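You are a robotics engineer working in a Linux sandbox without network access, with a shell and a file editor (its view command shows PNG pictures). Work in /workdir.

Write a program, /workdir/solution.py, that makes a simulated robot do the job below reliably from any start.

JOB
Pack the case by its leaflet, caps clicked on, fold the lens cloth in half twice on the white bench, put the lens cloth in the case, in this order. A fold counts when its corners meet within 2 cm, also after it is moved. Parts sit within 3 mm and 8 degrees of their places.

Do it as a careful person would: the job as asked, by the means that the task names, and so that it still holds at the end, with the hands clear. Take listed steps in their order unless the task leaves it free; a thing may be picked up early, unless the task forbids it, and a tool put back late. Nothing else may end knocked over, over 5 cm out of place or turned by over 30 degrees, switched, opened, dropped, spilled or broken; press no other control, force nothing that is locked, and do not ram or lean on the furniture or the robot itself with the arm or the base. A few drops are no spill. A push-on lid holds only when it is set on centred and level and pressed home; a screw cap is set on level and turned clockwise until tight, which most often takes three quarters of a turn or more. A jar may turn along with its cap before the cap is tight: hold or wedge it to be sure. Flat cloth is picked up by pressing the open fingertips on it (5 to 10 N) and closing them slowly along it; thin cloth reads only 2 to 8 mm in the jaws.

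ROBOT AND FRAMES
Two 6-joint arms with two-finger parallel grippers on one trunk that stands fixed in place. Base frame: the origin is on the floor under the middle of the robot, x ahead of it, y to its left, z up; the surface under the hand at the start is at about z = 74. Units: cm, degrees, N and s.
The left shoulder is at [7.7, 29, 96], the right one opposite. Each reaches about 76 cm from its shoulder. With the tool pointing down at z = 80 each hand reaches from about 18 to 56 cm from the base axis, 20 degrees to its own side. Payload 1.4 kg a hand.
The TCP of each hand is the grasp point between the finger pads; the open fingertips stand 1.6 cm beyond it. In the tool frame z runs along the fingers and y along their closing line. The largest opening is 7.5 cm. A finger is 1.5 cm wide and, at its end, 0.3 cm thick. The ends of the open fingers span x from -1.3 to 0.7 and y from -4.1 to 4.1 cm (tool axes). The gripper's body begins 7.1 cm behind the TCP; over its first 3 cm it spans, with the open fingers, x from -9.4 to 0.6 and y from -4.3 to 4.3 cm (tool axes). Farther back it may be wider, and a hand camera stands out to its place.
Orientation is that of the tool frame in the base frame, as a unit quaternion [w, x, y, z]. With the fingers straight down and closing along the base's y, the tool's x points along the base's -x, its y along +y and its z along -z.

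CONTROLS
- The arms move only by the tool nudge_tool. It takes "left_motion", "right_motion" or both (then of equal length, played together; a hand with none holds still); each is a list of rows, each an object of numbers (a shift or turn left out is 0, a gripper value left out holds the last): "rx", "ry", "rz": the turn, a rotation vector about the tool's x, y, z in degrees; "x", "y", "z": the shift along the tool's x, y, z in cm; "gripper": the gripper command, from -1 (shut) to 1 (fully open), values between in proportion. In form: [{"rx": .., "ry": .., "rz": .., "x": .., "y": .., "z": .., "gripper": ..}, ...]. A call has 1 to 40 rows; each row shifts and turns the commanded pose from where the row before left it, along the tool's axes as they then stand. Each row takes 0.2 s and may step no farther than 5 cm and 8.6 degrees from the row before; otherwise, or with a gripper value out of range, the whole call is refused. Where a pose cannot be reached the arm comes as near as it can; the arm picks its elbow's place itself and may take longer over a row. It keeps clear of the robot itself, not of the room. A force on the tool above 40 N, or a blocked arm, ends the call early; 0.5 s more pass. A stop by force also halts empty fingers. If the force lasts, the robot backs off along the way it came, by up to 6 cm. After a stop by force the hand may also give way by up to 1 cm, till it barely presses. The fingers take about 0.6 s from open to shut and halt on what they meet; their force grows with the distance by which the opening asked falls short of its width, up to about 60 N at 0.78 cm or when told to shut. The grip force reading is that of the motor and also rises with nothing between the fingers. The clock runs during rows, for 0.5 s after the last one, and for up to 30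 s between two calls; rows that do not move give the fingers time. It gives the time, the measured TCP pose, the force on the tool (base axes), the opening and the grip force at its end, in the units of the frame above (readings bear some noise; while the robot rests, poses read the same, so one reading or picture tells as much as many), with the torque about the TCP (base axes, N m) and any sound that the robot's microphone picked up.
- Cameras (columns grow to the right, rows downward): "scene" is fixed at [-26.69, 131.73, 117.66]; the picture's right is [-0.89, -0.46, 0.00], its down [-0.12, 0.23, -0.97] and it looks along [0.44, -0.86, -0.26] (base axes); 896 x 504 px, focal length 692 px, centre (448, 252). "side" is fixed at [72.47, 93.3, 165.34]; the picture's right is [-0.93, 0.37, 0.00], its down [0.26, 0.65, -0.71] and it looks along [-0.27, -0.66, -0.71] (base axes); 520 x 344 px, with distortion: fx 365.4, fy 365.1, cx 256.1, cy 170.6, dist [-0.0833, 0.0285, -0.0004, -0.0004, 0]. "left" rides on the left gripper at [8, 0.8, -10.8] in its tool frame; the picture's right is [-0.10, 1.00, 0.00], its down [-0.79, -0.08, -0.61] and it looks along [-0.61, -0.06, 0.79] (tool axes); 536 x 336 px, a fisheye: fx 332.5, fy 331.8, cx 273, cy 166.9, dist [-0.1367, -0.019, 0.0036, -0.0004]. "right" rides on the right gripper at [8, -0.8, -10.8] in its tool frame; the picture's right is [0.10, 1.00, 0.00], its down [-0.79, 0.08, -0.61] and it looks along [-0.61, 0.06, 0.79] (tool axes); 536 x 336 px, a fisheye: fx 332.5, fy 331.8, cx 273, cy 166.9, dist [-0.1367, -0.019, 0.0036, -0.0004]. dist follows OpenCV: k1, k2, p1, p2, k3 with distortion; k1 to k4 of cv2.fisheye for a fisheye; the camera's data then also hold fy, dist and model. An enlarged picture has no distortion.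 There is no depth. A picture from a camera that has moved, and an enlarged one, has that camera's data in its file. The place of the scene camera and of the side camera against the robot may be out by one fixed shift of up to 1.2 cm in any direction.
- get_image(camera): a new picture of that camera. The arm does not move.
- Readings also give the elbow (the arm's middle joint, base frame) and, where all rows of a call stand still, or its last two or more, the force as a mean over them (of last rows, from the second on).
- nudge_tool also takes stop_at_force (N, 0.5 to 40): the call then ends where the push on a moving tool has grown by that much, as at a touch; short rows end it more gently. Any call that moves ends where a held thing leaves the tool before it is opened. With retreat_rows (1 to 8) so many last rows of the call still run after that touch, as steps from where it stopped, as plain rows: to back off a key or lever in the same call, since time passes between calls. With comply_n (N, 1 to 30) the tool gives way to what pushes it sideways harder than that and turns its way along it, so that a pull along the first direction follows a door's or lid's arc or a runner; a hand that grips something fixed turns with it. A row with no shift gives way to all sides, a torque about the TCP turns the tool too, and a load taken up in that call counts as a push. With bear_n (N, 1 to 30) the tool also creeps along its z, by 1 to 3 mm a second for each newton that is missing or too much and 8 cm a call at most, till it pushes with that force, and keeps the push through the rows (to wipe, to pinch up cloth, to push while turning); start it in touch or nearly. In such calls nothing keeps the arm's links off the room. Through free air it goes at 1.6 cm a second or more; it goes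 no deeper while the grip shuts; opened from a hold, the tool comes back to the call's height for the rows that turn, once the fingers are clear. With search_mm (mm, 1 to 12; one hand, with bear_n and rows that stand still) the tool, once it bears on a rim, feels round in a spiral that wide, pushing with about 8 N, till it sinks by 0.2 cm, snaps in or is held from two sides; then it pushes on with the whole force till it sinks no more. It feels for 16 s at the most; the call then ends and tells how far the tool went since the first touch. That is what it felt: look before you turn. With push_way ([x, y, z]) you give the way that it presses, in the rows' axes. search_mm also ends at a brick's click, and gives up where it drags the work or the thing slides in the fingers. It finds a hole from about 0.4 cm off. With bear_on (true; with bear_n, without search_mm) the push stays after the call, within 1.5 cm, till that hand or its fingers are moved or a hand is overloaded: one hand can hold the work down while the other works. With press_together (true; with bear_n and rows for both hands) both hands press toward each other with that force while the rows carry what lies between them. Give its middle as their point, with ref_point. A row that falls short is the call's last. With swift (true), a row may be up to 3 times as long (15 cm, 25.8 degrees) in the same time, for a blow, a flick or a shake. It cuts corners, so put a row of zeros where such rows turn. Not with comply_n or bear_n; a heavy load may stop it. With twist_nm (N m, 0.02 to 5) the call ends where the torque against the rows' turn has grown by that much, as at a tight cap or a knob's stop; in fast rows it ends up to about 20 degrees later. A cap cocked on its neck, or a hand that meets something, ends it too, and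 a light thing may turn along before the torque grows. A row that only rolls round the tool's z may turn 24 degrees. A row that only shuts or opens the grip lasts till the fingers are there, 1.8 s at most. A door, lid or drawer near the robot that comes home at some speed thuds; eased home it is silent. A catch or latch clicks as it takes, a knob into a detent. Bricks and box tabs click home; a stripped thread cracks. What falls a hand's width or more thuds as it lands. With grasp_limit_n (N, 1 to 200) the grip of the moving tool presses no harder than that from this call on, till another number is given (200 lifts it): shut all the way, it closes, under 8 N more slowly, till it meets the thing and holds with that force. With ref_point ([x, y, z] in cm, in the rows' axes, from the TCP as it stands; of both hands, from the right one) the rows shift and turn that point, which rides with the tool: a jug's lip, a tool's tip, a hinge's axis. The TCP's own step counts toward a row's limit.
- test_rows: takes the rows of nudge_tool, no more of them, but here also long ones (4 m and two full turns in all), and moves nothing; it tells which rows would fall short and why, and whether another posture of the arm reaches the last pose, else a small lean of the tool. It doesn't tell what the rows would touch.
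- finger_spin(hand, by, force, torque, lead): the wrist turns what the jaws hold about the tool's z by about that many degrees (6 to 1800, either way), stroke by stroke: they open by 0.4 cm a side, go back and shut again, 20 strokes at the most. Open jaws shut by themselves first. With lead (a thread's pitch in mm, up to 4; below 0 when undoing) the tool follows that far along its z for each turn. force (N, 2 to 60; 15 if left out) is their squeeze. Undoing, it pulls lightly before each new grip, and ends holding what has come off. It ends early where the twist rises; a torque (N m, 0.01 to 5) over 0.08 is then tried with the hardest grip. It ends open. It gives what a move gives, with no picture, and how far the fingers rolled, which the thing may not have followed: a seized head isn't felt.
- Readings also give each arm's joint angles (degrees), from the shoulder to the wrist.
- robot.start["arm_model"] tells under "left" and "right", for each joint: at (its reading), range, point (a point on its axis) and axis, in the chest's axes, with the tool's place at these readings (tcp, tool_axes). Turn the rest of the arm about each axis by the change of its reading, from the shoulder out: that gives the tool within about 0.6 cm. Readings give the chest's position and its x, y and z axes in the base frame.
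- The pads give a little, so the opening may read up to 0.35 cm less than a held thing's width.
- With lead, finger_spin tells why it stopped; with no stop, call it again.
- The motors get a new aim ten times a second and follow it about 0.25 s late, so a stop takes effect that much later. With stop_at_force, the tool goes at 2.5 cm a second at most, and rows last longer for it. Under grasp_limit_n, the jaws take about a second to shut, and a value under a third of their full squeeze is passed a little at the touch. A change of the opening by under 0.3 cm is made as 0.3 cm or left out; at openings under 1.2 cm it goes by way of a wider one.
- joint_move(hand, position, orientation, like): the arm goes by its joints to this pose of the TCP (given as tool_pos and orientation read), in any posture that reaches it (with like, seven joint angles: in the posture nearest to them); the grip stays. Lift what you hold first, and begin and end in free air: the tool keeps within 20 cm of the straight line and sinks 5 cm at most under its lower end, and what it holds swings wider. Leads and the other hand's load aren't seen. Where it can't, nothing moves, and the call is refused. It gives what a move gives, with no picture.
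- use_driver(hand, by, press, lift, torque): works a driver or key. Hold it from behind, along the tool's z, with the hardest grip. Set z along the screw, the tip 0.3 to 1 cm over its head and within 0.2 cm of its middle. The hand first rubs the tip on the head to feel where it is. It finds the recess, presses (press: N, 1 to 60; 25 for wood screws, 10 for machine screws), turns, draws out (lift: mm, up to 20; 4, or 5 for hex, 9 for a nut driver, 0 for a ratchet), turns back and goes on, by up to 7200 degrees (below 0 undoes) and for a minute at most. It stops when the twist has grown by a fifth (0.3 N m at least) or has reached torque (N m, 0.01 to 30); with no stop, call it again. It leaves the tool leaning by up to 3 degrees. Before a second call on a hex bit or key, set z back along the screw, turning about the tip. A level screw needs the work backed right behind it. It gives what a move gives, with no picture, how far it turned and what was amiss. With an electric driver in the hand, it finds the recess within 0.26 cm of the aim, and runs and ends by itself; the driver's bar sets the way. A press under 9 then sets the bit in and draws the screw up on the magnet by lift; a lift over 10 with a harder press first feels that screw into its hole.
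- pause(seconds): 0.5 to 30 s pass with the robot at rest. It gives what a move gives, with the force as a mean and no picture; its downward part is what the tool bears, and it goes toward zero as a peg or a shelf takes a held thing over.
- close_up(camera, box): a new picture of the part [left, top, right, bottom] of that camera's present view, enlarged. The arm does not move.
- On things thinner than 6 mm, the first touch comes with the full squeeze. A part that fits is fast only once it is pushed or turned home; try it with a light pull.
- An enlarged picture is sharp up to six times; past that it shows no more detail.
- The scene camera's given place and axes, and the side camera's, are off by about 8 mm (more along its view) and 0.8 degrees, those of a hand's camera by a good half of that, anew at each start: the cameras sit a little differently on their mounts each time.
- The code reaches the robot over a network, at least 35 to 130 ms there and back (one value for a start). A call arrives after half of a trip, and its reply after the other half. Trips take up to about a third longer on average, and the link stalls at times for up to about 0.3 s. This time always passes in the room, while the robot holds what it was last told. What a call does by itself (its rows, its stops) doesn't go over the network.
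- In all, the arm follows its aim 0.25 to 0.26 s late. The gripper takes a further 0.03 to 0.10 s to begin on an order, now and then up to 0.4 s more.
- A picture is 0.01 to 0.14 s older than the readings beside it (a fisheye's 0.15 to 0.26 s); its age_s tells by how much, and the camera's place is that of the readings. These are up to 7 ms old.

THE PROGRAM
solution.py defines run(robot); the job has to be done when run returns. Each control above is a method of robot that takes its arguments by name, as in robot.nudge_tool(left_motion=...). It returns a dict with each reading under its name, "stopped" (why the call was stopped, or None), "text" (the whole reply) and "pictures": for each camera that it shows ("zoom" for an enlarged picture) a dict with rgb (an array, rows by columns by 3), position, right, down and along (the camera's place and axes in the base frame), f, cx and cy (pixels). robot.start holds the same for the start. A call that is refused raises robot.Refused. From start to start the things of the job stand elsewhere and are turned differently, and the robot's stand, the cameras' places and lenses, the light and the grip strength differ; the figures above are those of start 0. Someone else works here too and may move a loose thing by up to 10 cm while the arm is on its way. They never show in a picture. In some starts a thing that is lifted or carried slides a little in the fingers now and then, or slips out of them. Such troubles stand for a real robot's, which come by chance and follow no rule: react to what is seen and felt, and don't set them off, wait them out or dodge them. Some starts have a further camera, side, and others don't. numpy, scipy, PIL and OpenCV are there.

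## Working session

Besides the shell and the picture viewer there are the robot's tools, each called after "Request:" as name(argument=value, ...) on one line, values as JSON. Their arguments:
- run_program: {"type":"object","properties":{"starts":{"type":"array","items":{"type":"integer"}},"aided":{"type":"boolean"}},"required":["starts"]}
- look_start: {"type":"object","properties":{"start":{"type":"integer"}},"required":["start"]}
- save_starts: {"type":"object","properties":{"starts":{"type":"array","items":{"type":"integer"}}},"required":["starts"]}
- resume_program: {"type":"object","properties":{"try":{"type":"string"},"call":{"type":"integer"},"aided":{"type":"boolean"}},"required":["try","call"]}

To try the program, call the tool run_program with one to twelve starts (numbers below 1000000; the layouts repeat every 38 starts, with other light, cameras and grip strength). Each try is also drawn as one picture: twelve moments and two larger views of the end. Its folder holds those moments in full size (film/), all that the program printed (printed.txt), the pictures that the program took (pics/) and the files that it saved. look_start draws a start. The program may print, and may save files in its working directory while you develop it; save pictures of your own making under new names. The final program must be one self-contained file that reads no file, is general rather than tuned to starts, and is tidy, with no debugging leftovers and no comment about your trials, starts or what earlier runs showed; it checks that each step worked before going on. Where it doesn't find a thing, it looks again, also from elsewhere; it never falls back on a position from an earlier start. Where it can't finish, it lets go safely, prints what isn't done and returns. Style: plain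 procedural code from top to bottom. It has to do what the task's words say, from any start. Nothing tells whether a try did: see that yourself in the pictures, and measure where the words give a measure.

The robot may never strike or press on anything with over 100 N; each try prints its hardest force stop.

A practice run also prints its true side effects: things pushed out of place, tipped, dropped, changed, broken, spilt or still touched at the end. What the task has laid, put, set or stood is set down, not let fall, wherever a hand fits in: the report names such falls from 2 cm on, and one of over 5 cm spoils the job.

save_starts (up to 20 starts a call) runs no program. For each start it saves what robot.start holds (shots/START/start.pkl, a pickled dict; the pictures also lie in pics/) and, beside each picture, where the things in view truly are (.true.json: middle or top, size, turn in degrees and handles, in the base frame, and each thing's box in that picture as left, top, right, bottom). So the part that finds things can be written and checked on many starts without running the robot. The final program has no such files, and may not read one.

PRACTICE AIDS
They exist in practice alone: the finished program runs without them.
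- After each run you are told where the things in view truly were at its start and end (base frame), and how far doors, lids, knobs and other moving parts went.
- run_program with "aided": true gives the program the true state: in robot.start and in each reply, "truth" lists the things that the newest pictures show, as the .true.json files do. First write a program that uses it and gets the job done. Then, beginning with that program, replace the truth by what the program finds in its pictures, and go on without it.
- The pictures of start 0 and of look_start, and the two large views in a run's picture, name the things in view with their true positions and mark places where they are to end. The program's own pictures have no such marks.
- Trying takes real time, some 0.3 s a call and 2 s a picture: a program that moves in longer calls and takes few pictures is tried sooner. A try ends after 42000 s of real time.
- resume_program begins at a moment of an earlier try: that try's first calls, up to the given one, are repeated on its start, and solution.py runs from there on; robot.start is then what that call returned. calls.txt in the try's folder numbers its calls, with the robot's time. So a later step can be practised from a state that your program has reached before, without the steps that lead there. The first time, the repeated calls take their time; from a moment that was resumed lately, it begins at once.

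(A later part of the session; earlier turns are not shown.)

View /workdir/v/a.png

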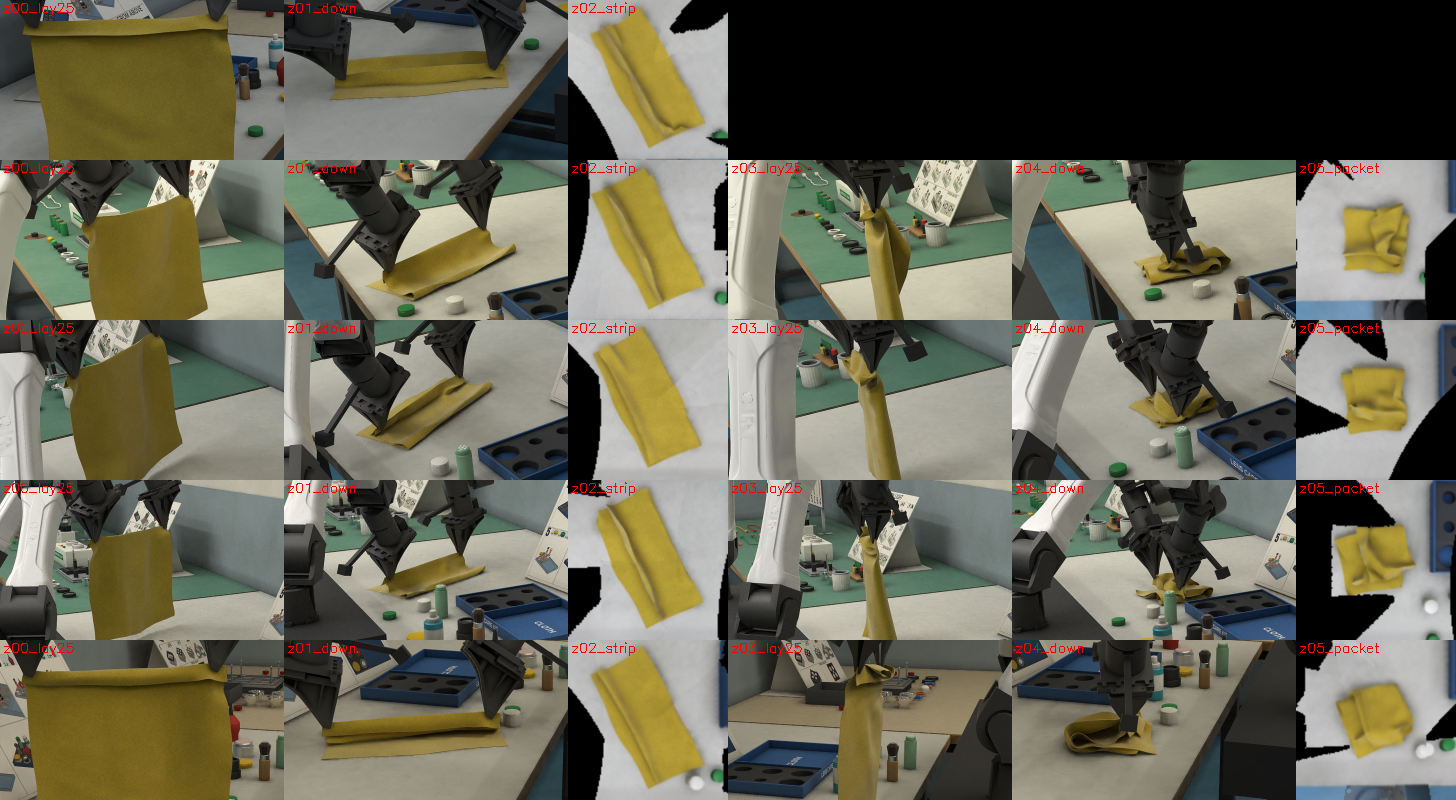

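```bash
cd /workdir/dev; ls; wc -l p*.py; cat mk.sh; cat p1.py
```

```text
c0.py
cal.pkl
cx.py
dbg.py
e1.py
e2.py
e3.py
e4.py
e5.py
ed.py
g1.py
g2.py
k1.py
last.sh
lay.py
lib0.py
log.txt
mk.sh
mock.py
mont.py
off.py
p1.py
p2.py
p3.py
p4.py
p5.py
p6.py
p7.py
p7_v4.py
p8.py
p8_old.py
p8_v2.py
p8_v3.py
p8_v4.py
r1.py
r2.py
rx.py
sight.pkl
sight2.pkl
summ.py
sv.py
t1.py
t10.py
t11.py
t12.py
t13.py
t14.py
t15.py
t16.py
t17.py
t18.py
t19.py
t2.py
t20.py
t21.py
t22.py
t23.py
t24.py
t25.py
t26.py
t27.py
t28.py
t29.py
t3.py
t30.py
t31.py
t32.py
t33.py
t34.py
t35.py
t36.py
t4.py
t40.py
t41.py
t42.py
t5.py
t50.py
t51.py
t52.py
t53.py
t6.py
t7.py
t8.py
t9.py
tv.py
vis0.py
x1.py
x10.py
x11.py
x12.py
x13.py
x14.py
x15.py
x16.py
x17.py
x18.py
x19.py
x2.py
x20.py
x21.py
x22.py
x23.py
x3.py
x4.py
x5.py
x6.py
x7.py
x8.py
x9.py
y0.py
y1.py
y2.py
zv.py
   189 p1.py
   244 p2.py
   256 p3.py
   260 p4.py
    70 p5.py
   185 p6.py
   114 p7.py
   114 p7_v4.py
   366 p8.py
   180 p8_old.py
   313 p8_v2.py
   318 p8_v3.py
   352 p8_v4.py
  2961 total
#!/bin/bash
cd /workdir/dev; cat "$@" > /workdir/solution.py; python3 -m py_compile /workdir/solution.py
"""Packs the lens care kit by its leaflet, folds the lens cloth twice and lays it in the case.

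Lengths are in cm and angles in degrees. Poses are 4 x 4 matrices in the base frame.
"""
import cv2
import numpy as np
from scipy.spatial import ConvexHull
from scipy.spatial.transform import Rotation

BENCH = 74.0
SIDE = {'left': 1.0, 'right': -1.0}
LIMITS = np.array([[-148, 173], [-88, 118], [2, 175], [-88, 88], [2, 178], [-118, 118]], float)
UPPER_ARM, FOREARM, ELBOW_BEND = 26.4, np.hypot(24.5, 6.0), np.arctan2(24.5, 6.0)
FULL_OPEN = 7.5

# Colours are relative to the white of the bench.
COLOUR = {
    'blue': (.23, .39, .63), 'foam': (.3, .3, .33), 'black': (.27, .27, .28), 'glass': (.53, .53, .56),
    'silver': (1.08, 1.08, 1.09), 'pink': (1.11, .96, .95), 'tan': (.7, .53, .36), 'bristle': (.33, .3, .28),
    'red': (.8, .25, .23), 'mint': (.7, .88, .75), 'white': (1.15, 1.15, 1.14), 'teal': (.34, .72, .82),
    'green': (.32, .66, .41), 'yellow': (1.02, .84, .2), 'cloth': (1.05, .92, .48)}

# Outline of each round part from its foot up: (height, radius, colour of the band that ends here).
PROFILE = {
    'loupe': [(0, 2.1, ''), (1.42, 2.1, 'black'), (1.42, 1.78, 'black'), (3.59, 1.78, 'black'), (3.59, 1.28, 'black'),
              (3.2, 1.28, 'black'), (3.2, 0, 'glass')],
    'tin': [(0, 2.21, ''), (.09, 2.3, 'silver'), (2.37, 2.3, 'silver'), (2.37, 2.04, 'silver'), (3.03, 2.04, 'silver'),
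            (3.2, 1.81, 'silver'), (3.2, 0, 'pink')],
    'blower': [(0, 1.8, ''), (.1, 1.89, 'red'), (1.6, 1.89, 'red'), (2.6, 2.24, 'red'), (4.3, 2.24, 'red'),
               (6.2, .8, 'red'), (6.2, .57, 'red'), (9.2, .24, 'black'), (9.2, 0, 'black')],
    'brush': [(0, 1, ''), (.08, 1.07, 'tan'), (4.22, 1.07, 'tan'), (4.22, .94, 'tan'), (5.26, .94, 'silver'),
              (6.88, 1.16, 'bristle'), (7.58, .63, 'bristle'), (7.58, 0, 'bristle')],
    'cleaner': [(0, 1.64, ''), (.06, 1.7, 'teal'), (1.82, 1.7, 'teal'), (4.82, 1.7, 'white'), (5.84, 1.7, 'teal'),
                (6.04, 1.49, 'teal'), (6.04, 1.09, 'teal'), (7.04, 1.09, 'white'), (7.04, .6, 'white'),
                (8.15, .6, 'white'), (8.15, 0, 'white')],
    'swab tube': [(0, 1.28, ''), (5.92, 1.28, 'mint'), (5.92, 1.05, 'mint'), (6.67, 1.05, 'mint'), (6.86, .78, 'mint'),
                  (6.86, 0, 'white')],
    'tin cap': [(0, 2.31, ''), (.09, 2.4, 'yellow'), (1.05, 2.4, 'yellow'), (1.14, 2.31, 'yellow'), (1.14, 0, 'yellow')],
    'swab cap': [(0, 1.33, ''), (.06, 1.39, 'green'), (1.24, 1.39, 'green'), (1.34, 1.29, 'green'), (1.34, 0, 'green')],
    'cleaner cap': [(0, 1.35, ''), (.1, 1.45, 'white'), (2.46, 1.45, 'white'), (2.54, 1.37, 'white'), (2.54, 0, 'white')]}
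SHAPE = {name: np.array([p[:2] for p in outline], float) for name, outline in PROFILE.items()}

# The case, in its own frame: the origin is under its middle and the pockets lie toward +y.
CASE_HALF, CASE_RIM, DIVIDER, FOAM_TOP, CASE_FLOOR = np.array([9.7, 16.1]), 2.22, 2.42, 1.76, .42
FOAM_MIDDLE, FOAM_HALF = np.array([0, 9.49]), np.array([9.34, 6.24])
BAY_MIDDLE, BAY_HALF = np.array([0, -6.4]), np.array([9.3, 9.3])
POCKET = {'loupe': (-6.2, 6.4, 2.15), 'tin': (-6.2, 12.6, 2.35), 'blower': (0, 6.4, 1.95),
          'brush': (0, 12.6, 1.15), 'cleaner': (6.2, 6.4, 1.76), 'swab tube': (6.2, 12.6, 1.35)}

W = {}      # the robot, its latest readings and all that is known about the scene


class Trouble(Exception):
    """A step could not be done."""


# ---------------------------------------------------------------- geometry and arm model

def rot(v):
    return cv2.Rodrigues(np.radians(np.asarray(v, float)))[0]


def pose(R, p):
    T = np.eye(4)
    T[:3, :3], T[:3, 3] = R, p
    return T


def shift(x=0.0, y=0.0, z=0.0):
    return pose(np.eye(3), [x, y, z])


def twist(v):
    """The pose of a six-vector: shift, then rotation vector."""
    return pose(rot(v[3:]), v[:3])


def inv(T):
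    return pose(T[:3, :3].T, -T[:3, :3].T @ T[:3, 3])


def between(A, B):
    """The six-vector that leads from pose A to pose B, in A's axes."""
    D = inv(A) @ B
    return np.r_[D[:3, 3], Rotation.from_matrix(D[:3, :3]).as_rotvec(degrees=True)]


def apply(T, points):
    return np.asarray(points, float) @ T[:3, :3].T + T[:3, 3]


def norm(v):
    return np.linalg.norm(v, axis=-1)


def unit(v):
    return v / (norm(v)[..., None] + 1e-12)


def tool(p, yaw=0.0, pitch=0.0):
    """Fingers down at p, leaning forward by pitch and turned about the vertical by yaw."""
    return pose(rot([0, 0, yaw]) @ rot([0, 180 - pitch, 0]), p)


def chain(hand, q):
    """The tool's pose, and a point and the direction of each joint axis, at joint angles q."""
    s = SIDE[hand]
    points = np.array([[6, 30 * s, 92], [8, 30 * s, 96], [8, 30 * s, 122.4], [32.5, 30 * s, 128.4],
                       [39.9, 30 * s, 128.4], [43.4, 30 * s, 128.4]])
    axes = np.array([[0, 0, -s], [0, 1, 0], [0, 1, 0], [0, 1, 0], [0, 0, s], [-s, 0, 0]])
    T, moved_points, moved_axes = np.eye(4), [], []
    for p, a, angle in zip(points, axes, q - np.array([0, 0, 90, 0, 90, 0])):
        moved_points.append(apply(T, p))
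        moved_axes.append(T[:3, :3] @ a)
        R = rot(a * angle)
        T = T @ pose(R, p - R @ p)
    return T @ tool([56.53, 30 * s, 124.0], 0, 90), np.array(moved_points), np.array(moved_axes)


def forward(hand, q):
    return chain(hand, q)[0]


def joints_for(hand, T):
    """Joint angles for one pose or an array of poses; the elbow is past straight where the arm is too short."""
    s = SIDE[hand]
    x, z, p = T[..., :3, 0], T[..., :3, 2], T[..., :3, 3]
    wrist = p - 16.63 * z - 4.4 * x - [6, 30 * s, 96]
    azimuth = np.arctan2(wrist[..., 1], wrist[..., 0])
    c, n = np.cos(azimuth), np.sin(azimuth)
    z_out, z_side = z[..., 0] * c + z[..., 1] * n, z[..., 1] * c - z[..., 0] * n
    x_out, x_side = x[..., 0] * c + x[..., 1] * n, x[..., 1] * c - x[..., 0] * n
    dip = np.arctan2(-z[..., 2], z_out)
    dip = np.where(dip < -np.pi / 2, dip + 2 * np.pi, dip)
    swing = np.arcsin(np.clip(z_side, -1, 1))
    r = np.hypot(wrist[..., 0], wrist[..., 1]) - 2 - 7.4 * np.cos(dip)
    h = wrist[..., 2] + 7.4 * np.sin(dip)
    k = (r * r + h * h - UPPER_ARM ** 2 - FOREARM ** 2) / (2 * UPPER_ARM * FOREARM)
    bend = np.arccos(np.clip(k, -1, 1))
    shoulder = np.arctan2(r, h) - np.arctan2(FOREARM * np.sin(bend), UPPER_ARM + FOREARM * np.cos(bend))
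    elbow = bend - ELBOW_BEND
    roll = np.arctan2(np.cos(swing) * x_side - np.sin(swing) * (x_out * np.cos(dip) - x[..., 2] * np.sin(dip)),
                      -x_out * np.sin(dip) - x[..., 2] * np.cos(dip))
    return np.degrees(np.stack([-s * azimuth, shoulder, elbow + np.pi / 2 - 3 * np.maximum(k - 1, 0),
                                dip - shoulder - elbow, np.pi / 2 + s * swing, -s * roll], -1))


def joint_room(hand, T):
    """How many degrees the nearest joint stays from its limit or the elbow from straight."""
    q = np.array([joints_for(hand, T), joints_for(hand, shift(*-W['drift'][hand]) @ T) - W['offset'][hand]])
    return np.minimum(np.minimum(q - LIMITS[:, 0], LIMITS[:, 1] - q).min(-1), (q[..., 2] - 17) / 2).min(0)


def jacobian(hand, q, T):
    """Shift and turn of the frame T, in its own axes, for one degree of each joint."""
    _, points, axes = chain(hand, q)
    return np.vstack([(np.radians(np.cross(axes, T[:3, 3] - points)) @ T[:3, :3]).T, (axes @ T[:3, :3]).T])


def read_pose(hand):
    w, x, y, z = W['reply'][hand + '_orientation']
    return pose(Rotation.from_quat([x, y, z, w]).as_matrix(), W['reply'][hand + '_tool_pos'])


def read_joints(hand):
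    return joints_for(hand, read_pose(hand))


def steering(hand, q):
    """Degrees of each joint for one cm of the tool along each base axis."""
    return np.linalg.inv(jacobian(hand, q, shift(*forward(hand, q)[:3, 3])))[:, :3]


def joint_error(hand, steer):
    """By how much the joints differ from their readings: fixed offsets, and a bounded drift of the tool."""
    drift = steer @ W['drift'][hand]
    return W['offset'][hand] + drift / max(1, abs(drift).max() / 10)


def tool_now(hand):
    """Where the tool really is, by the calibration."""
    q = read_joints(hand)
    return forward(hand, q + joint_error(hand, steering(hand, q)))


def opening(hand):
    return W['reply'][hand + '_width']
```

```bash
cd /workdir/dev; cat p2.py; cat p3.py
```

```text
# ---------------------------------------------------------------- pictures

def make_view(hand, picture, white=None):
    """A hand camera's picture in bench-white units, with its optics and the arm's state."""
    rgb = picture['rgb'].astype(np.float32)
    if white is None:
        top = rgb.max(2)
        pale = (rgb.min(2) > .6 * top) & (top > 40)
        white = np.median(rgb[pale & (top >= np.percentile(top[pale], 60))], 0) if pale.any() else np.full(3, 160.)
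    axes = Rotation.from_matrix(np.array([picture['right'], picture['down'], picture['along']]).T).as_matrix()
    view = {'hand': hand, 'image': rgb / np.float32(white), 'white': white, 'q': read_joints(hand),
            'steer': steering(hand, read_joints(hand)), 'opening': opening(hand),
            'given': inv(read_pose(hand)) @ pose(axes, picture['position']),
            'f': np.array([picture['f'], picture.get('fy', picture['f'])]),
            'centre': np.array([picture['cx'], picture['cy']]),
            'dist': picture['dist'] if picture.get('model') == 'fisheye' else None}
    place_view(view)
    return view


def place_view(view):
    """Sets the view's tool and camera pose by the present calibration."""
    view['tool'] = forward(view['hand'], view['q'] + joint_error(view['hand'], view['steer']))
    view['camera'] = view['tool'] @ W['mount'][view['hand']] @ view['given']


def lens(view, angle):
    if view['dist'] is None:
        return np.tan(np.minimum(angle, 1.45))
    k, t = view['dist'], np.minimum(angle, 1.2)
    t2 = t * t
    return t * (1 + t2 * (k[0] + t2 * (k[1] + t2 * (k[2] + t2 * k[3]))))


def project(view, points):
    v = apply(inv(view['camera']), points)
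    r = np.hypot(v[..., 0], v[..., 1]) + 1e-9
    return view['centre'] + view['f'] * v[..., :2] * (lens(view, np.arctan2(r, v[..., 2])) / r)[..., None]


def rays(view, pixels):
    n = (pixels - view['centre']) / view['f']
    table = np.linspace(0, 1.2, 600)
    angle = np.interp(norm(n), lens(view, table), table)[..., None]
    return np.concatenate([unit(n) * np.sin(angle), np.cos(angle)], -1) @ view['camera'][:3, :3].T


def in_picture(view, pixels):
    h, w = view['image'].shape[:2]
    ok = (pixels[..., 0] > 3) & (pixels[..., 0] < w - 4) & (pixels[..., 1] > 3) & (pixels[..., 1] < h - 4)
    return ok if view['dist'] is None else ok & (norm((pixels - view['centre']) / view['f']) < .83)


def sample(image, pixels):
    """The image's values at an array of pixels of any shape."""
    flat = pixels.reshape(-1, 2).astype(np.float32)
    grid = np.pad(flat, ((0, 1024 - len(flat) % 1024), (0, 0))).reshape(-1, 1024, 2)
    values = cv2.remap(image, grid[..., 0], grid[..., 1], cv2.INTER_LINEAR, borderMode=cv2.BORDER_REPLICATE)
    return values.reshape((-1,) + image.shape[2:])[:len(flat)].reshape(pixels.shape[:-1] + image.shape[2:])


def likeness(seen, colour, spread=.09):
    """How well seen colours match a colour, from 0 to 1, allowing for shade."""
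    colour = np.asarray(colour, np.float32)
    shade = np.clip((seen * colour).sum(-1) / (colour * colour).sum(-1), .5, 1.25)[..., None]
    return np.exp(-.5 * ((seen / shade - colour) ** 2).sum(-1) / spread ** 2 / 2)


# ---------------------------------------------------------------- what the cameras should see

def hit_convex(origin, directions, planes):
    """Distance along each ray to a convex body given by its planes (normal, offset)."""
    slope = directions @ planes[:, :3].T
    t = -(planes[:, :3] @ origin + planes[:, 3]) / np.where(abs(slope) < 1e-9, 1e-9, slope)
    enter, leave = np.where(slope < 0, t, 0).max(-1), np.where(slope >= 0, t, np.inf).min(-1)
    return np.where(enter < leave, enter, np.inf)


def box_planes(low, high):
    return np.c_[np.vstack([np.eye(3), -np.eye(3)]), np.r_[-np.array(high), low]]


def hit_case(origin, directions):
    """Distance to the case and the colour there, for rays in the case's frame."""
    t = hit_convex(origin, directions, box_planes([*-CASE_HALF, 0], [*CASE_HALF, CASE_RIM]))
    rim, divider, top, floor = (origin[:2] + directions[:, :2] * (z - origin[2]) / (directions[:, 2:] - 1e-9)
                                for z in (CASE_RIM, DIVIDER, FOAM_TOP, CASE_FLOOR))
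    foam = ((abs(rim) < FOAM_MIDDLE + FOAM_HALF).all(1) & (divider[:, 1] > FOAM_MIDDLE[1] - FOAM_HALF[1])
            & (abs(top - FOAM_MIDDLE) < FOAM_HALF).all(1))
    colour = np.where(foam[:, None], COLOUR['foam'], COLOUR['blue'])
    level = np.where(foam, FOAM_TOP, np.nan)
    for x, y, r in POCKET.values():
        inside = foam & (norm(top - [x, y]) < r)
        colour[inside & (norm(floor - [x, y]) < r)] = COLOUR['blue']
        level[inside] = CASE_FLOOR
    return np.where(np.isnan(level), t, (level - origin[2]) / (directions[:, 2] - 1e-9)), colour


def bands(name):
    """Each band of a round part as the line a * radius + b * height = c, with (a, b) pointing out."""
    step = unit(np.diff(SHAPE[name], axis=0))
    a, b = step[:, 0], -step[:, 1]
    return a, b, a * SHAPE[name][:-1, 1] + b * SHAPE[name][:-1, 0]


def band_colours(name):
    return np.array([COLOUR[p[2]] for p in PROFILE[name][1:]]) * (.6 + .4 * np.maximum(bands(name)[1], 0))[:, None]


def hit_part(name, origin, directions):
    """Distance to a round part and the colour there, for rays in the part's frame."""
    (a, b, c), shape = bands(name), SHAPE[name]
    A, B, C = (directions[:, :2] ** 2).sum(1)[:, None], directions[:, :2] @ origin[:2, None], origin[:2] @ origin[:2]
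    u, v = c - b * origin[2], -b * directions[:, 2:]
    square = a * a * (B * B - A * C) - 2 * B * u * v + A * u * u + C * v * v
    t = (u * v - a * a * B - a * np.sqrt(abs(square))) / (a * a * A - v * v + 1e-15)
    at = np.stack([origin[2] + t * directions[:, 2:], np.sqrt(abs(A * t * t + 2 * B * t + C))], -1) - shape[:-1]
    step = np.diff(shape, axis=0)
    along = (at * step).sum(-1) / (step * step).sum(-1)
    on = (square >= 0) & (t > 0) & (along >= 0) & (along <= 1) & (abs(at[..., 1] * a + at[..., 0] * b) < 1e-3)
    t = np.where(on, t, np.inf)
    return t.min(1), band_colours(name)[t.argmin(1)]


def hidden_by_hand(view, directions, distance=np.inf):
    """Which rays meet the fingers or the palm, taken a little larger than they are, before the distance."""
    if 'hulls' not in view:
        view['hulls'] = [box_planes([-9.5, -7, -12], [1, 7, -6])]
        for s in (1, -1):
            corners = [[x, s * (view['opening'] / 2 + y), z] for z, xs, ys in
                       ((1.8, (.9, -1), (-.1, .5)), (-7.3, (1, -9.6), (-.1, 2.9))) for x in xs for y in ys]
            view['hulls'].append(ConvexHull(corners).equations)
    origin, local = apply(inv(view['tool']), view['camera'][:3, 3]), directions @ view['tool'][:3, :3]
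    return np.min([hit_convex(origin, local, planes) for planes in view['hulls']], 0) < distance


def expect(view, pixels, scene):
    """For each pixel the index of the thing seen (-1 bench, -2 unknown) and its colour."""
    directions, origin = rays(view, pixels), view['camera'][:3, 3]
    nearest, index, colour = np.full(len(pixels), np.inf), np.full(len(pixels), -1), np.ones((len(pixels), 3))
    for i, (name, T) in enumerate(scene.items()):
        o, d = apply(inv(T), origin), directions @ T[:3, :3]
        near = np.flatnonzero(norm(np.cross(d, o - [0, 0, 3])) < (20 if name == 'case' else 6.5))
        if len(near):
            t, c = hit_case(o, d[near]) if name == 'case' else hit_part(name, o, d[near])
            closer = t < nearest[near]
            nearest[near[closer]], index[near[closer]], colour[near[closer]] = t[closer], i, c[closer]
    index[hidden_by_hand(view, directions, nearest) | ~in_picture(view, pixels)] = -2
    return index, colour


def line_points(a, b, spacing):
    """Points along a line, each with its direction."""
    a, b = np.array(a, float), np.array(b, float)
    n = max(1, round(norm(b - a) / spacing))
    return np.c_[a + np.outer((np.arange(n) + .5) / n, b - a), np.tile(unit(b - a), (n, 1))]


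def ring_points(x, y, z, r, spacing):
    t = np.linspace(0, 2 * np.pi, max(8, round(2 * np.pi * r / spacing)), endpoint=False)
    return np.c_[x + r * np.cos(t), y + r * np.sin(t), z + 0 * t, -np.sin(t), np.cos(t), 0 * t]


def model_edges(name, eye):
    """Points and directions of all edges that a thing may show to an eye, in the thing's frame."""
    edges = []
    if name == 'case':
        square = np.array([[1, -1], [1, 1], [-1, 1], [-1, -1]])
        outer, inner = CASE_HALF * square, FOAM_MIDDLE + FOAM_HALF * square
        for corners, heights in ((outer, [CASE_RIM] * 4), (outer, [0] * 4), (inner, [FOAM_TOP] * 4),
                                 (inner, [DIVIDER] + [CASE_RIM] * 3)):
            edges += [line_points([*corners[i - 1], z], [*corners[i], z], .5) for i, z in enumerate(heights)]
        edges += [ring_points(x, y, z, r, .3) for x, y, r in POCKET.values() for z in (FOAM_TOP, CASE_FLOOR)]
        return np.vstack(edges)
    shape = SHAPE[name]
    edges += [ring_points(0, 0, z, r, .15) for z, r in shape if r > 0]
    for low, high, a, b, c in zip(shape[:-1], shape[1:], *bands(name)):
        if a * norm(eye[:2]) > abs(c - b * eye[2]):
            for s in (1, -1):
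                t = np.arctan2(eye[1], eye[0]) + s * np.arccos((c - b * eye[2]) / (a * norm(eye[:2])))
                edges.append(line_points(*([r * np.cos(t), r * np.sin(t), z] for z, r in (low, high)), .15))
    return np.vstack(edges)


# ---------------------------------------------------------------- fitting things to pictures

def measure_edges(view, name, scene, reach):
    """Seeks the thing's visible edges within reach (cm) of where they should be.

    Gives each edge point's miss (cm), how that changes with the thing's pose, and whether an edge was seen.
    """
    T, eye = scene[name], view['camera'][:3, 3]
    edges = model_edges(name, apply(inv(T), eye))
    pixels = project(view, apply(T, edges[:, :3]))
    across = unit(project(view, apply(T, edges[:, :3] + .01 * edges[:, 3:])) - pixels)[:, ::-1] * [1, -1]
    scale = view['f'][0] / norm(apply(T, edges[:, :3]) - eye)
    probes = pixels + np.array([-2.5, -.15, .15, 2.5])[:, None, None] * across
    index, colour = expect(view, probes.reshape(-1, 2), scene)
    index, colour = index.reshape(4, -1), colour.reshape(4, -1, 3)
    keep = ((index > -2).all(0) & (index[1:3] == list(scene).index(name)).any(0) & (norm(colour[1] - colour[2]) > .1)
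            & (norm(colour[0] - colour[1]) < .15) & (norm(colour[2] - colour[3]) < .15))
    if not keep.any():
        return np.zeros(0), np.zeros((0, 6)), np.zeros(0, bool)
    points, pixels, across, scale = edges[keep, :3], pixels[keep], across[keep], scale[keep]
    before, after = colour[1, keep, None], colour[2, keep, None]
    span = np.clip(reach * np.median(scale), 2.5, 60)
    s = np.arange(-span - 2.5, span + 2.6, .5)
    line, along = pixels[:, None] + s[:, None] * across[:, None], across[:, None, ::-1] * [1, -1]
    strip = cv2.GaussianBlur(sum(sample(view['image'], line + k * along) for k in (-1.2, 0, 1.2)) / 3, (5, 1), 1)
    contrast, slope = after - before, strip[:, 7:-3] - strip[:, 3:-7]
    # Where the two sides differ only by shade or gloss, either may be the brighter one.
    sure = (norm(unit(after) - unit(before)) > .1) | (abs(np.log(norm(after) / norm(before))) > 1)
    rise = np.where(sure, (slope * unit(contrast - .75 * contrast.mean(-1, keepdims=True))).sum(-1), norm(slope))
    merit, s = rise, s[5:-5]
    if span > 5:
        wrong = ((strip[:, :-10] - before) ** 2).sum(-1) + ((strip[:, 10:] - after) ** 2).sum(-1)
        cap = np.where(sure, .4 * norm(contrast), .1)
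        merit = (np.minimum(rise, cap) + .05 * rise) * np.exp(-wrong * sure / .4 - .5 * (s / span) ** 2)
    rows, best = np.arange(len(points)), np.clip(merit.argmax(1), 1, len(s) - 2)
    left, peak, right = rise[rows, best - 1], rise[rows, best], rise[rows, best + 1]
    miss = s[best] + .5 * np.clip(.5 * (left - right) / np.minimum(left - 2 * peak + right, -1e-6), -1, 1)
    change = np.stack([((project(view, apply(T @ twist(d), points)) - pixels) * across).sum(1) / .01
                       for d in .01 * np.eye(6)], 1)
    return miss / scale, change / scale[:, None], peak > .025 + .05 * (norm(contrast) * sure)[:, 0]


def fit(views, name, guess, spread, reaches):
    """Moves a thing from the guess, within the spread of its six coordinates, till its edges match the views.

    Gives the pose, the share and the number of edge points that match, and the weight matrix of the pose.
    """
    scene, prior = {**W['scene'], name: guess}, np.diag(np.array(spread, float) ** -2)
    for reach in reaches:
        miss, change, seen = (np.concatenate(m) for m in zip(*(measure_edges(v, name, scene, reach) for v in views)))
        noise, drift, step = .02 + .12 * reach, between(guess, scene[name]), np.zeros(6)
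        for power in (1, 1, 1, 2, 2, 2):
            weight = seen / (1 + ((miss - change @ step) / (2 * noise)) ** 2) ** power / noise ** 2 / 8
            information = change.T @ (change * weight[:, None])
            step = np.linalg.solve(information + prior, change.T @ (weight * miss) - prior @ drift)
        scene[name] = scene[name] @ twist(step)
    matched = (seen & (abs(miss - change @ step) < .1)).sum()
    return scene[name], matched / max(len(miss), 1), matched, information


# ---------------------------------------------------------------- moving the arms

SLACK = np.array([.15, .9, .3, .45, .45, .4])       # degrees by which each joint trails its command
STIFFNESS = np.array([1.4, 1.4, 1.4, .175, .175, .175])     # N m per degree


def call(tool_name, **arguments):
    W['reply'] = getattr(W['robot'], tool_name)(**arguments)
    W['heard'] += ' '.join(line for line in W['reply']['text'].split('\n') if line.startswith('heard'))
    return W['reply']


def path_to(A, B, step=3.0, turn=6.0, least=1):
    """Poses along the straight way from A to B, without A."""
    v = between(A, B)
    n = max(least, int(np.ceil(max(norm(v[:3]) / step, norm(v[3:]) / turn))))
    return [A @ twist(v * k / n) for k in range(1, n + 1)]


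def paths_to(starts, ends, step=3.0, turn=6.0):
    """Straight ways for each hand in ends, all with the same number of poses."""
    n = max(len(path_to(starts[hand], T, step, turn)) for hand, T in ends.items())
    return {hand: path_to(starts[hand], T, step, turn, n) for hand, T in ends.items()}


def send(angles, widths=None, **how):
    """Commands each hand through its list of joint angles; tells whether all rows ran."""
    poses, grips = {hand: [W['command'][hand]] for hand in angles}, []
    for i, row in enumerate(zip(*angles.values())):
        ways = paths_to({hand: way[-1] for hand, way in poses.items()},
                        {hand: forward(hand, q) for hand, q in zip(angles, row)}, 4.9, 8.4)
        for hand, way in ways.items():
            poses[hand] += way
        grips += [{} if widths is None else {'gripper': float(min(2 * widths[i] / FULL_OPEN - 1, 1))}] * len(way)
    for i in range(0, len(grips), 40):
        rows = {hand + '_motion': [dict(zip(('x', 'y', 'z', 'rx', 'ry', 'rz'), map(float, between(A, B))), **grip)
                                   for A, B, grip in zip(way[i:], way[i + 1:], grips[i:i + 40])]
                for hand, way in poses.items()}
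        reply = call('nudge_tool', **rows, **how, grasp_limit_n=max(W['squeeze'][hand] for hand in angles))
        for hand, way in poses.items():
            W['command'][hand] = way[:i + 41][-1]
            if reply['stopped'] or how or 'out of reach' in reply['text']:
                anchor(hand, read_pose(hand))
        if reply['stopped']:
            return False
    return True


def learn_sag(hand, before):
    """Updates the middle of each joint's dead band from a move in free air that began at these angles."""
    q, sag = read_joints(hand), W['sag'][hand]
    lag = joints_for(hand, W['command'][hand]) - q
    found = np.where(abs(q - before) > .12, lag - SLACK * np.sign(q - before), np.clip(sag, lag - SLACK, lag + SLACK))
    W['sag'][hand] = np.clip(sag + .3 * (found - sag), -1.5, 1.5)


def motor_angles(hand, T):
    """What the joints read when the tool really is at the pose, or as near to it as they go."""
    low, high = LIMITS[:, 0] + [1, 1, 16, 1, 1, 1], LIMITS[:, 1] - 1
    q = real = np.clip(joints_for(hand, T), low, high)
    for _ in range(4):
        q = np.clip(real - joint_error(hand, steering(hand, q)), low, high)
    return q


def anchor(hand, command):
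    """Commands a pose by the joints, after which the commanded pose is known exactly."""
    call('joint_move', hand=hand, position=command[:3, 3].tolist(),
         orientation=np.roll(Rotation.from_matrix(command[:3, :3]).as_quat(), 1).tolist())
    W['command'][hand] = command


def follow(ways, width=None, **how):
    """Runs each hand along its list of poses, each joint's command leading by its dead band."""
    angles = {}
    for hand, poses in ways.items():
        q = np.array([read_joints(hand)] + [motor_angles(hand, T) for T in poses])
        angles[hand] = q[1:] + W['sag'][hand] + SLACK * np.tanh(np.diff(q, axis=0) / .05)
    return send(angles, None if width is None else [width] * len(poses), **how)


def glide(hand, T, step=3.0, width=None):
    return follow({hand: path_to(tool_now(hand), T, step, 2.5 * step)}, width)


def set_fingers(hand, widths):
    """Runs the fingers through the widths while the arm's command stays."""
    return send({hand: [joints_for(hand, W['command'][hand])] * len(widths)}, widths)


def miss_of(hand, goal, grip):
    """Shift and turn (base axes) still needed to bring the frame grip, which rides on the tool, to the goal."""
    now = tool_now(hand) @ grip
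    v = between(now, goal)
    return np.r_[now[:3, :3] @ v[:3], now[:3, :3] @ v[3:]]


def settle(hand, goal, grip=np.eye(4), within=(.1, .1, .2, 1.5, 1.5, 3), tries=8):
    """Brings the frame grip to the goal although the joints stick and slip, by moving few of them at a time."""
    extra = np.zeros(6)
    for _ in range(tries):
        miss = miss_of(hand, goal, grip) / within
        if max(norm(miss[:2]), *abs(miss[2:])) < 1:
            return True
        q = read_joints(hand)
        now = tool_now(hand)
        J = jacobian(hand, joints_for(hand, now), shift(*(now @ grip)[:3, 3])) / np.array(within)[:, None]
        options = []
        for subset in range(1, 64):
            moving = np.array([subset >> i & 1 for i in range(6)], bool)
            K = J * moving
            step = np.linalg.solve(K.T @ K + .05 * np.eye(6), K.T @ miss)
            step = np.sign(step) * np.maximum(abs(step), np.minimum(SLACK, .3))
            options.append((((miss - K @ step) ** 2).sum() + ((K * np.minimum(SLACK, .3) / 2) ** 2).sum(), step))
        step = min(options, key=lambda option: option[0])[1]
        if not send({hand: [q + step + W['sag'][hand] + np.sign(step) * (SLACK + extra)]}):
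            return False
        learn_sag(hand, q)
        stuck = (step != 0) & ((read_joints(hand) - q) * np.sign(step) < .12)
        extra = np.where(stuck, np.minimum(extra + .1, .6), 0)
    return False


# ---------------------------------------------------------------- keeping clear

def hand_points(width):
    """Points on the outside of the fingers, the palm, the wrist and the camera, in the tool frame."""
    points = []
    for z in (1.6, 1, .3, -.5, -1.5, -2.8, -4.2, -5.6, -7.1):
        front, thick = -.9 + .98 * (z - 1.6), .35 + .22 * (1.6 - z)
        points += [(x, s * (width / 2 + y), z) for x in np.linspace(front, .7, 2 + int((.7 - front) / 1.3))
                   for y in (0, thick) for s in (1, -1)]
    points += [(x, y, z) for x in np.linspace(-9.4, .7, 6) for y in np.linspace(-4.5, 4.5, 7) for z in (-7.1, -10.1)]
    points += [(-4.4 + r * np.cos(t), r * np.sin(t), z) for r, z in ((3.2, -13), (4.5, -16), (4.5, -20), (4.5, -24))
               for t in np.arange(12) * np.pi / 6]
    points += [(x, y, z) for x in (2.5, 4.5, 6.5, 8.3, 10.2) for y in (-2.3, -.8, .8, 2.3) for z in (-10.2, -13)]
    return np.array(points)


def part_points(name):
    return np.vstack([ring_points(0, 0, z, r, 1)[:, :3] for z, r in SHAPE[name] if r > 0])


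def obstacles(points, skip=()):
    """For each of the blocks and discs that the scene is made of: how far beside it the points lie, and its top."""
    def beside(xy, middle, half):
        return np.maximum(abs(xy[..., 0] - middle[0]) - half[0], abs(xy[..., 1] - middle[1]) - half[1])

    yield beside(points, (0, 0), (17, 45)), 85.5                        # the robot's own beam and shoulders
    yield np.hypot(points[..., 0] - 6.5, abs(points[..., 1]) - 30) - 5.5, 140.0
    for name, T in W['scene'].items():
        if name == 'case':
            local = apply(inv(T), points)
            edge = beside(local, (0, 0), CASE_HALF)
            yield edge, BENCH + FOAM_TOP
            yield abs(edge + .18) - .18, BENCH + CASE_RIM
            yield beside(local, (0, 3.08), (CASE_HALF[0], .18)), BENCH + DIVIDER
            for front, top in ((13, 4), (14.5, 8), (16, 13), (18, 28)):     # the leaflet leans back behind the case
                yield beside(local, (front + 20, 3), (20, 28)), BENCH + top
        elif name not in skip:
            outline = np.vstack([SHAPE[name], (SHAPE[name][1:] + SHAPE[name][:-1]) / 2])
            if T[2, 2] > .95:
                distance = norm(points[..., :2] - T[:2, 3])
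                for z, r in outline:
                    if ((outline >= (z, r)).all(1)).sum() == 1:
                        yield distance - r, T[2, 3] + z
            else:
                for z, r in outline:
                    middle = apply(T, [0, 0, z])
                    yield norm(points[..., :2] - middle[:2]) - r, middle[2] + r * norm(T[:2, 2])


def floor_under(points, margin, skip=()):
    """The height of the highest thing within the margin of each point, seen from above."""
    height = np.full(points.shape[:-1], BENCH)
    for distance, top in obstacles(points, skip):
        height[(distance < margin) & (height < top)] = top
    return height


def floor_map(margin, skip=()):
    return floor_under(grid_points(*[np.arange(-100, 100, .4)] * 2), margin, skip).reshape(500, 500)


def on_map(heights, points):
    return heights[tuple(np.clip(points[..., i] * 2.5 + 250.5, 0, 499).astype(int) for i in (0, 1))]


def crowding(clouds, skip=()):
    """For each cloud of points a cost that grows as it nears things; about 1 where it all but touches one."""
    cost = np.exp((BENCH - clouds[..., 2].min(-1)) / .3)
    for distance, top in obstacles(clouds, skip):
        cost += np.exp(np.minimum(-np.maximum(distance, clouds[..., 2] - top).min(-1) / .3, 9))
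    return cost


def placed_points(poses, points):
    return np.einsum('nij,kj->nki', poses[:, :3, :3], points) + poses[:, None, :3, 3]


def heading(T):
    """Yaw and pitch of a tool pose."""
    yaw = np.degrees(np.arctan2(-T[0, 1], T[1, 1]))
    along = rot([0, 0, -yaw]) @ T[:3, 2]
    return np.array([yaw, np.degrees(np.arctan2(along[0], -along[2]))])


def route(hand, A, B, width, load=()):
    """Poses from A to B along the lowest and shortest curve that clears everything, or None.

    load is a held thing's name and points on it, in the tool frame.
    """
    points = np.vstack([hand_points(width), *load[1:]])
    qa, qb = joints_for(hand, A), joints_for(hand, B)
    t = np.linspace(0, 1, 20 + int(max(norm(B[:2, 3] - A[:2, 3]), norm(qb - qa) / 4)))[:, None]
    poses = np.array([forward(hand, q) for q in qa + t * (qb - qa)])
    cloud = placed_points(poses, points) - poses[:, None, :3, 3]
    pulls = np.array([(0, 0)] + [(r * np.cos(a), r * np.sin(a)) for r in (10, 24) for a in np.arange(8) * np.pi / 4])
    ways = (A[:2, 3] + t * t * (3 - 2 * t) * (B[:2, 3] - A[:2, 3]) + 3 * t * (1 - t) ** 2 * pulls[:, None, None]
            + 3 * t * t * (1 - t) * pulls[:, None]).reshape(-1, len(t), 2)
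    run = np.cumsum(norm(np.diff(ways, axis=1, prepend=ways[:, :1])), 1)
    swept = ways[:, :, None] + cloud[..., :2]
    poses, options = np.tile(poses, (len(ways), 1, 1, 1)), []
    for margin, penalty in ((1.5, 0), (.9, 4), (.4, 10)):
        need = (on_map(floor_map(margin, load[:1]), swept) + margin - cloud[..., 2]).max(-1)
        need = np.maximum(need, min(A[2, 3], B[2, 3]))
        need[:, [0, -1]] = np.maximum(need[:, [0, -1]], [A[2, 3], B[2, 3]])
        heights = (need[:, None] - np.maximum(abs(run[..., None] - run[:, None]) - 1.2, 0)).max(-1)
        poses[..., :3, 3] = np.dstack([ways, heights])
        room = joint_room(hand, poses).min(1)
        cost = (penalty + .12 * run[:, -1] + heights.max(1) / 2 + heights.mean(1) / 2 + np.maximum(4 - room, 0) / 2
                + np.where(room > -2, 0, np.inf))
        options.append((cost.min(), poses[cost.argmin()].copy()))
        if cost.min() < heights.min() + 12:
            break
    cost, poses = min(options, key=lambda option: option[0])
    if np.isinf(cost):
        return None
    poses = np.array([A] + path_to(A, poses[0], .5) + list(poses) + path_to(poses[-1], B, .5))
    rows = np.cumsum(np.maximum(norm(np.diff(poses[:, :3, 3], axis=0)) / (2 if load else 3),
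                                abs(np.diff(joints_for(hand, poses), axis=0)).max(1) / 7))
    return list(poses[1:][np.diff(np.floor(rows), prepend=0) > 0]) + [B]


def travel(hand, T, width=None, load=()):
    poses = route(hand, tool_now(hand), T, max(opening(hand), width or 0), load)
    if poses is None:
        raise Trouble('there is no free way for the %s hand' % hand)
    if not follow({hand: poses}, width):
        raise Trouble('the %s hand met something on its way' % hand)


def park(hand):
    travel(hand, tool([24, 46 * SIDE[hand], 100], 35 * SIDE[hand], 0))
```

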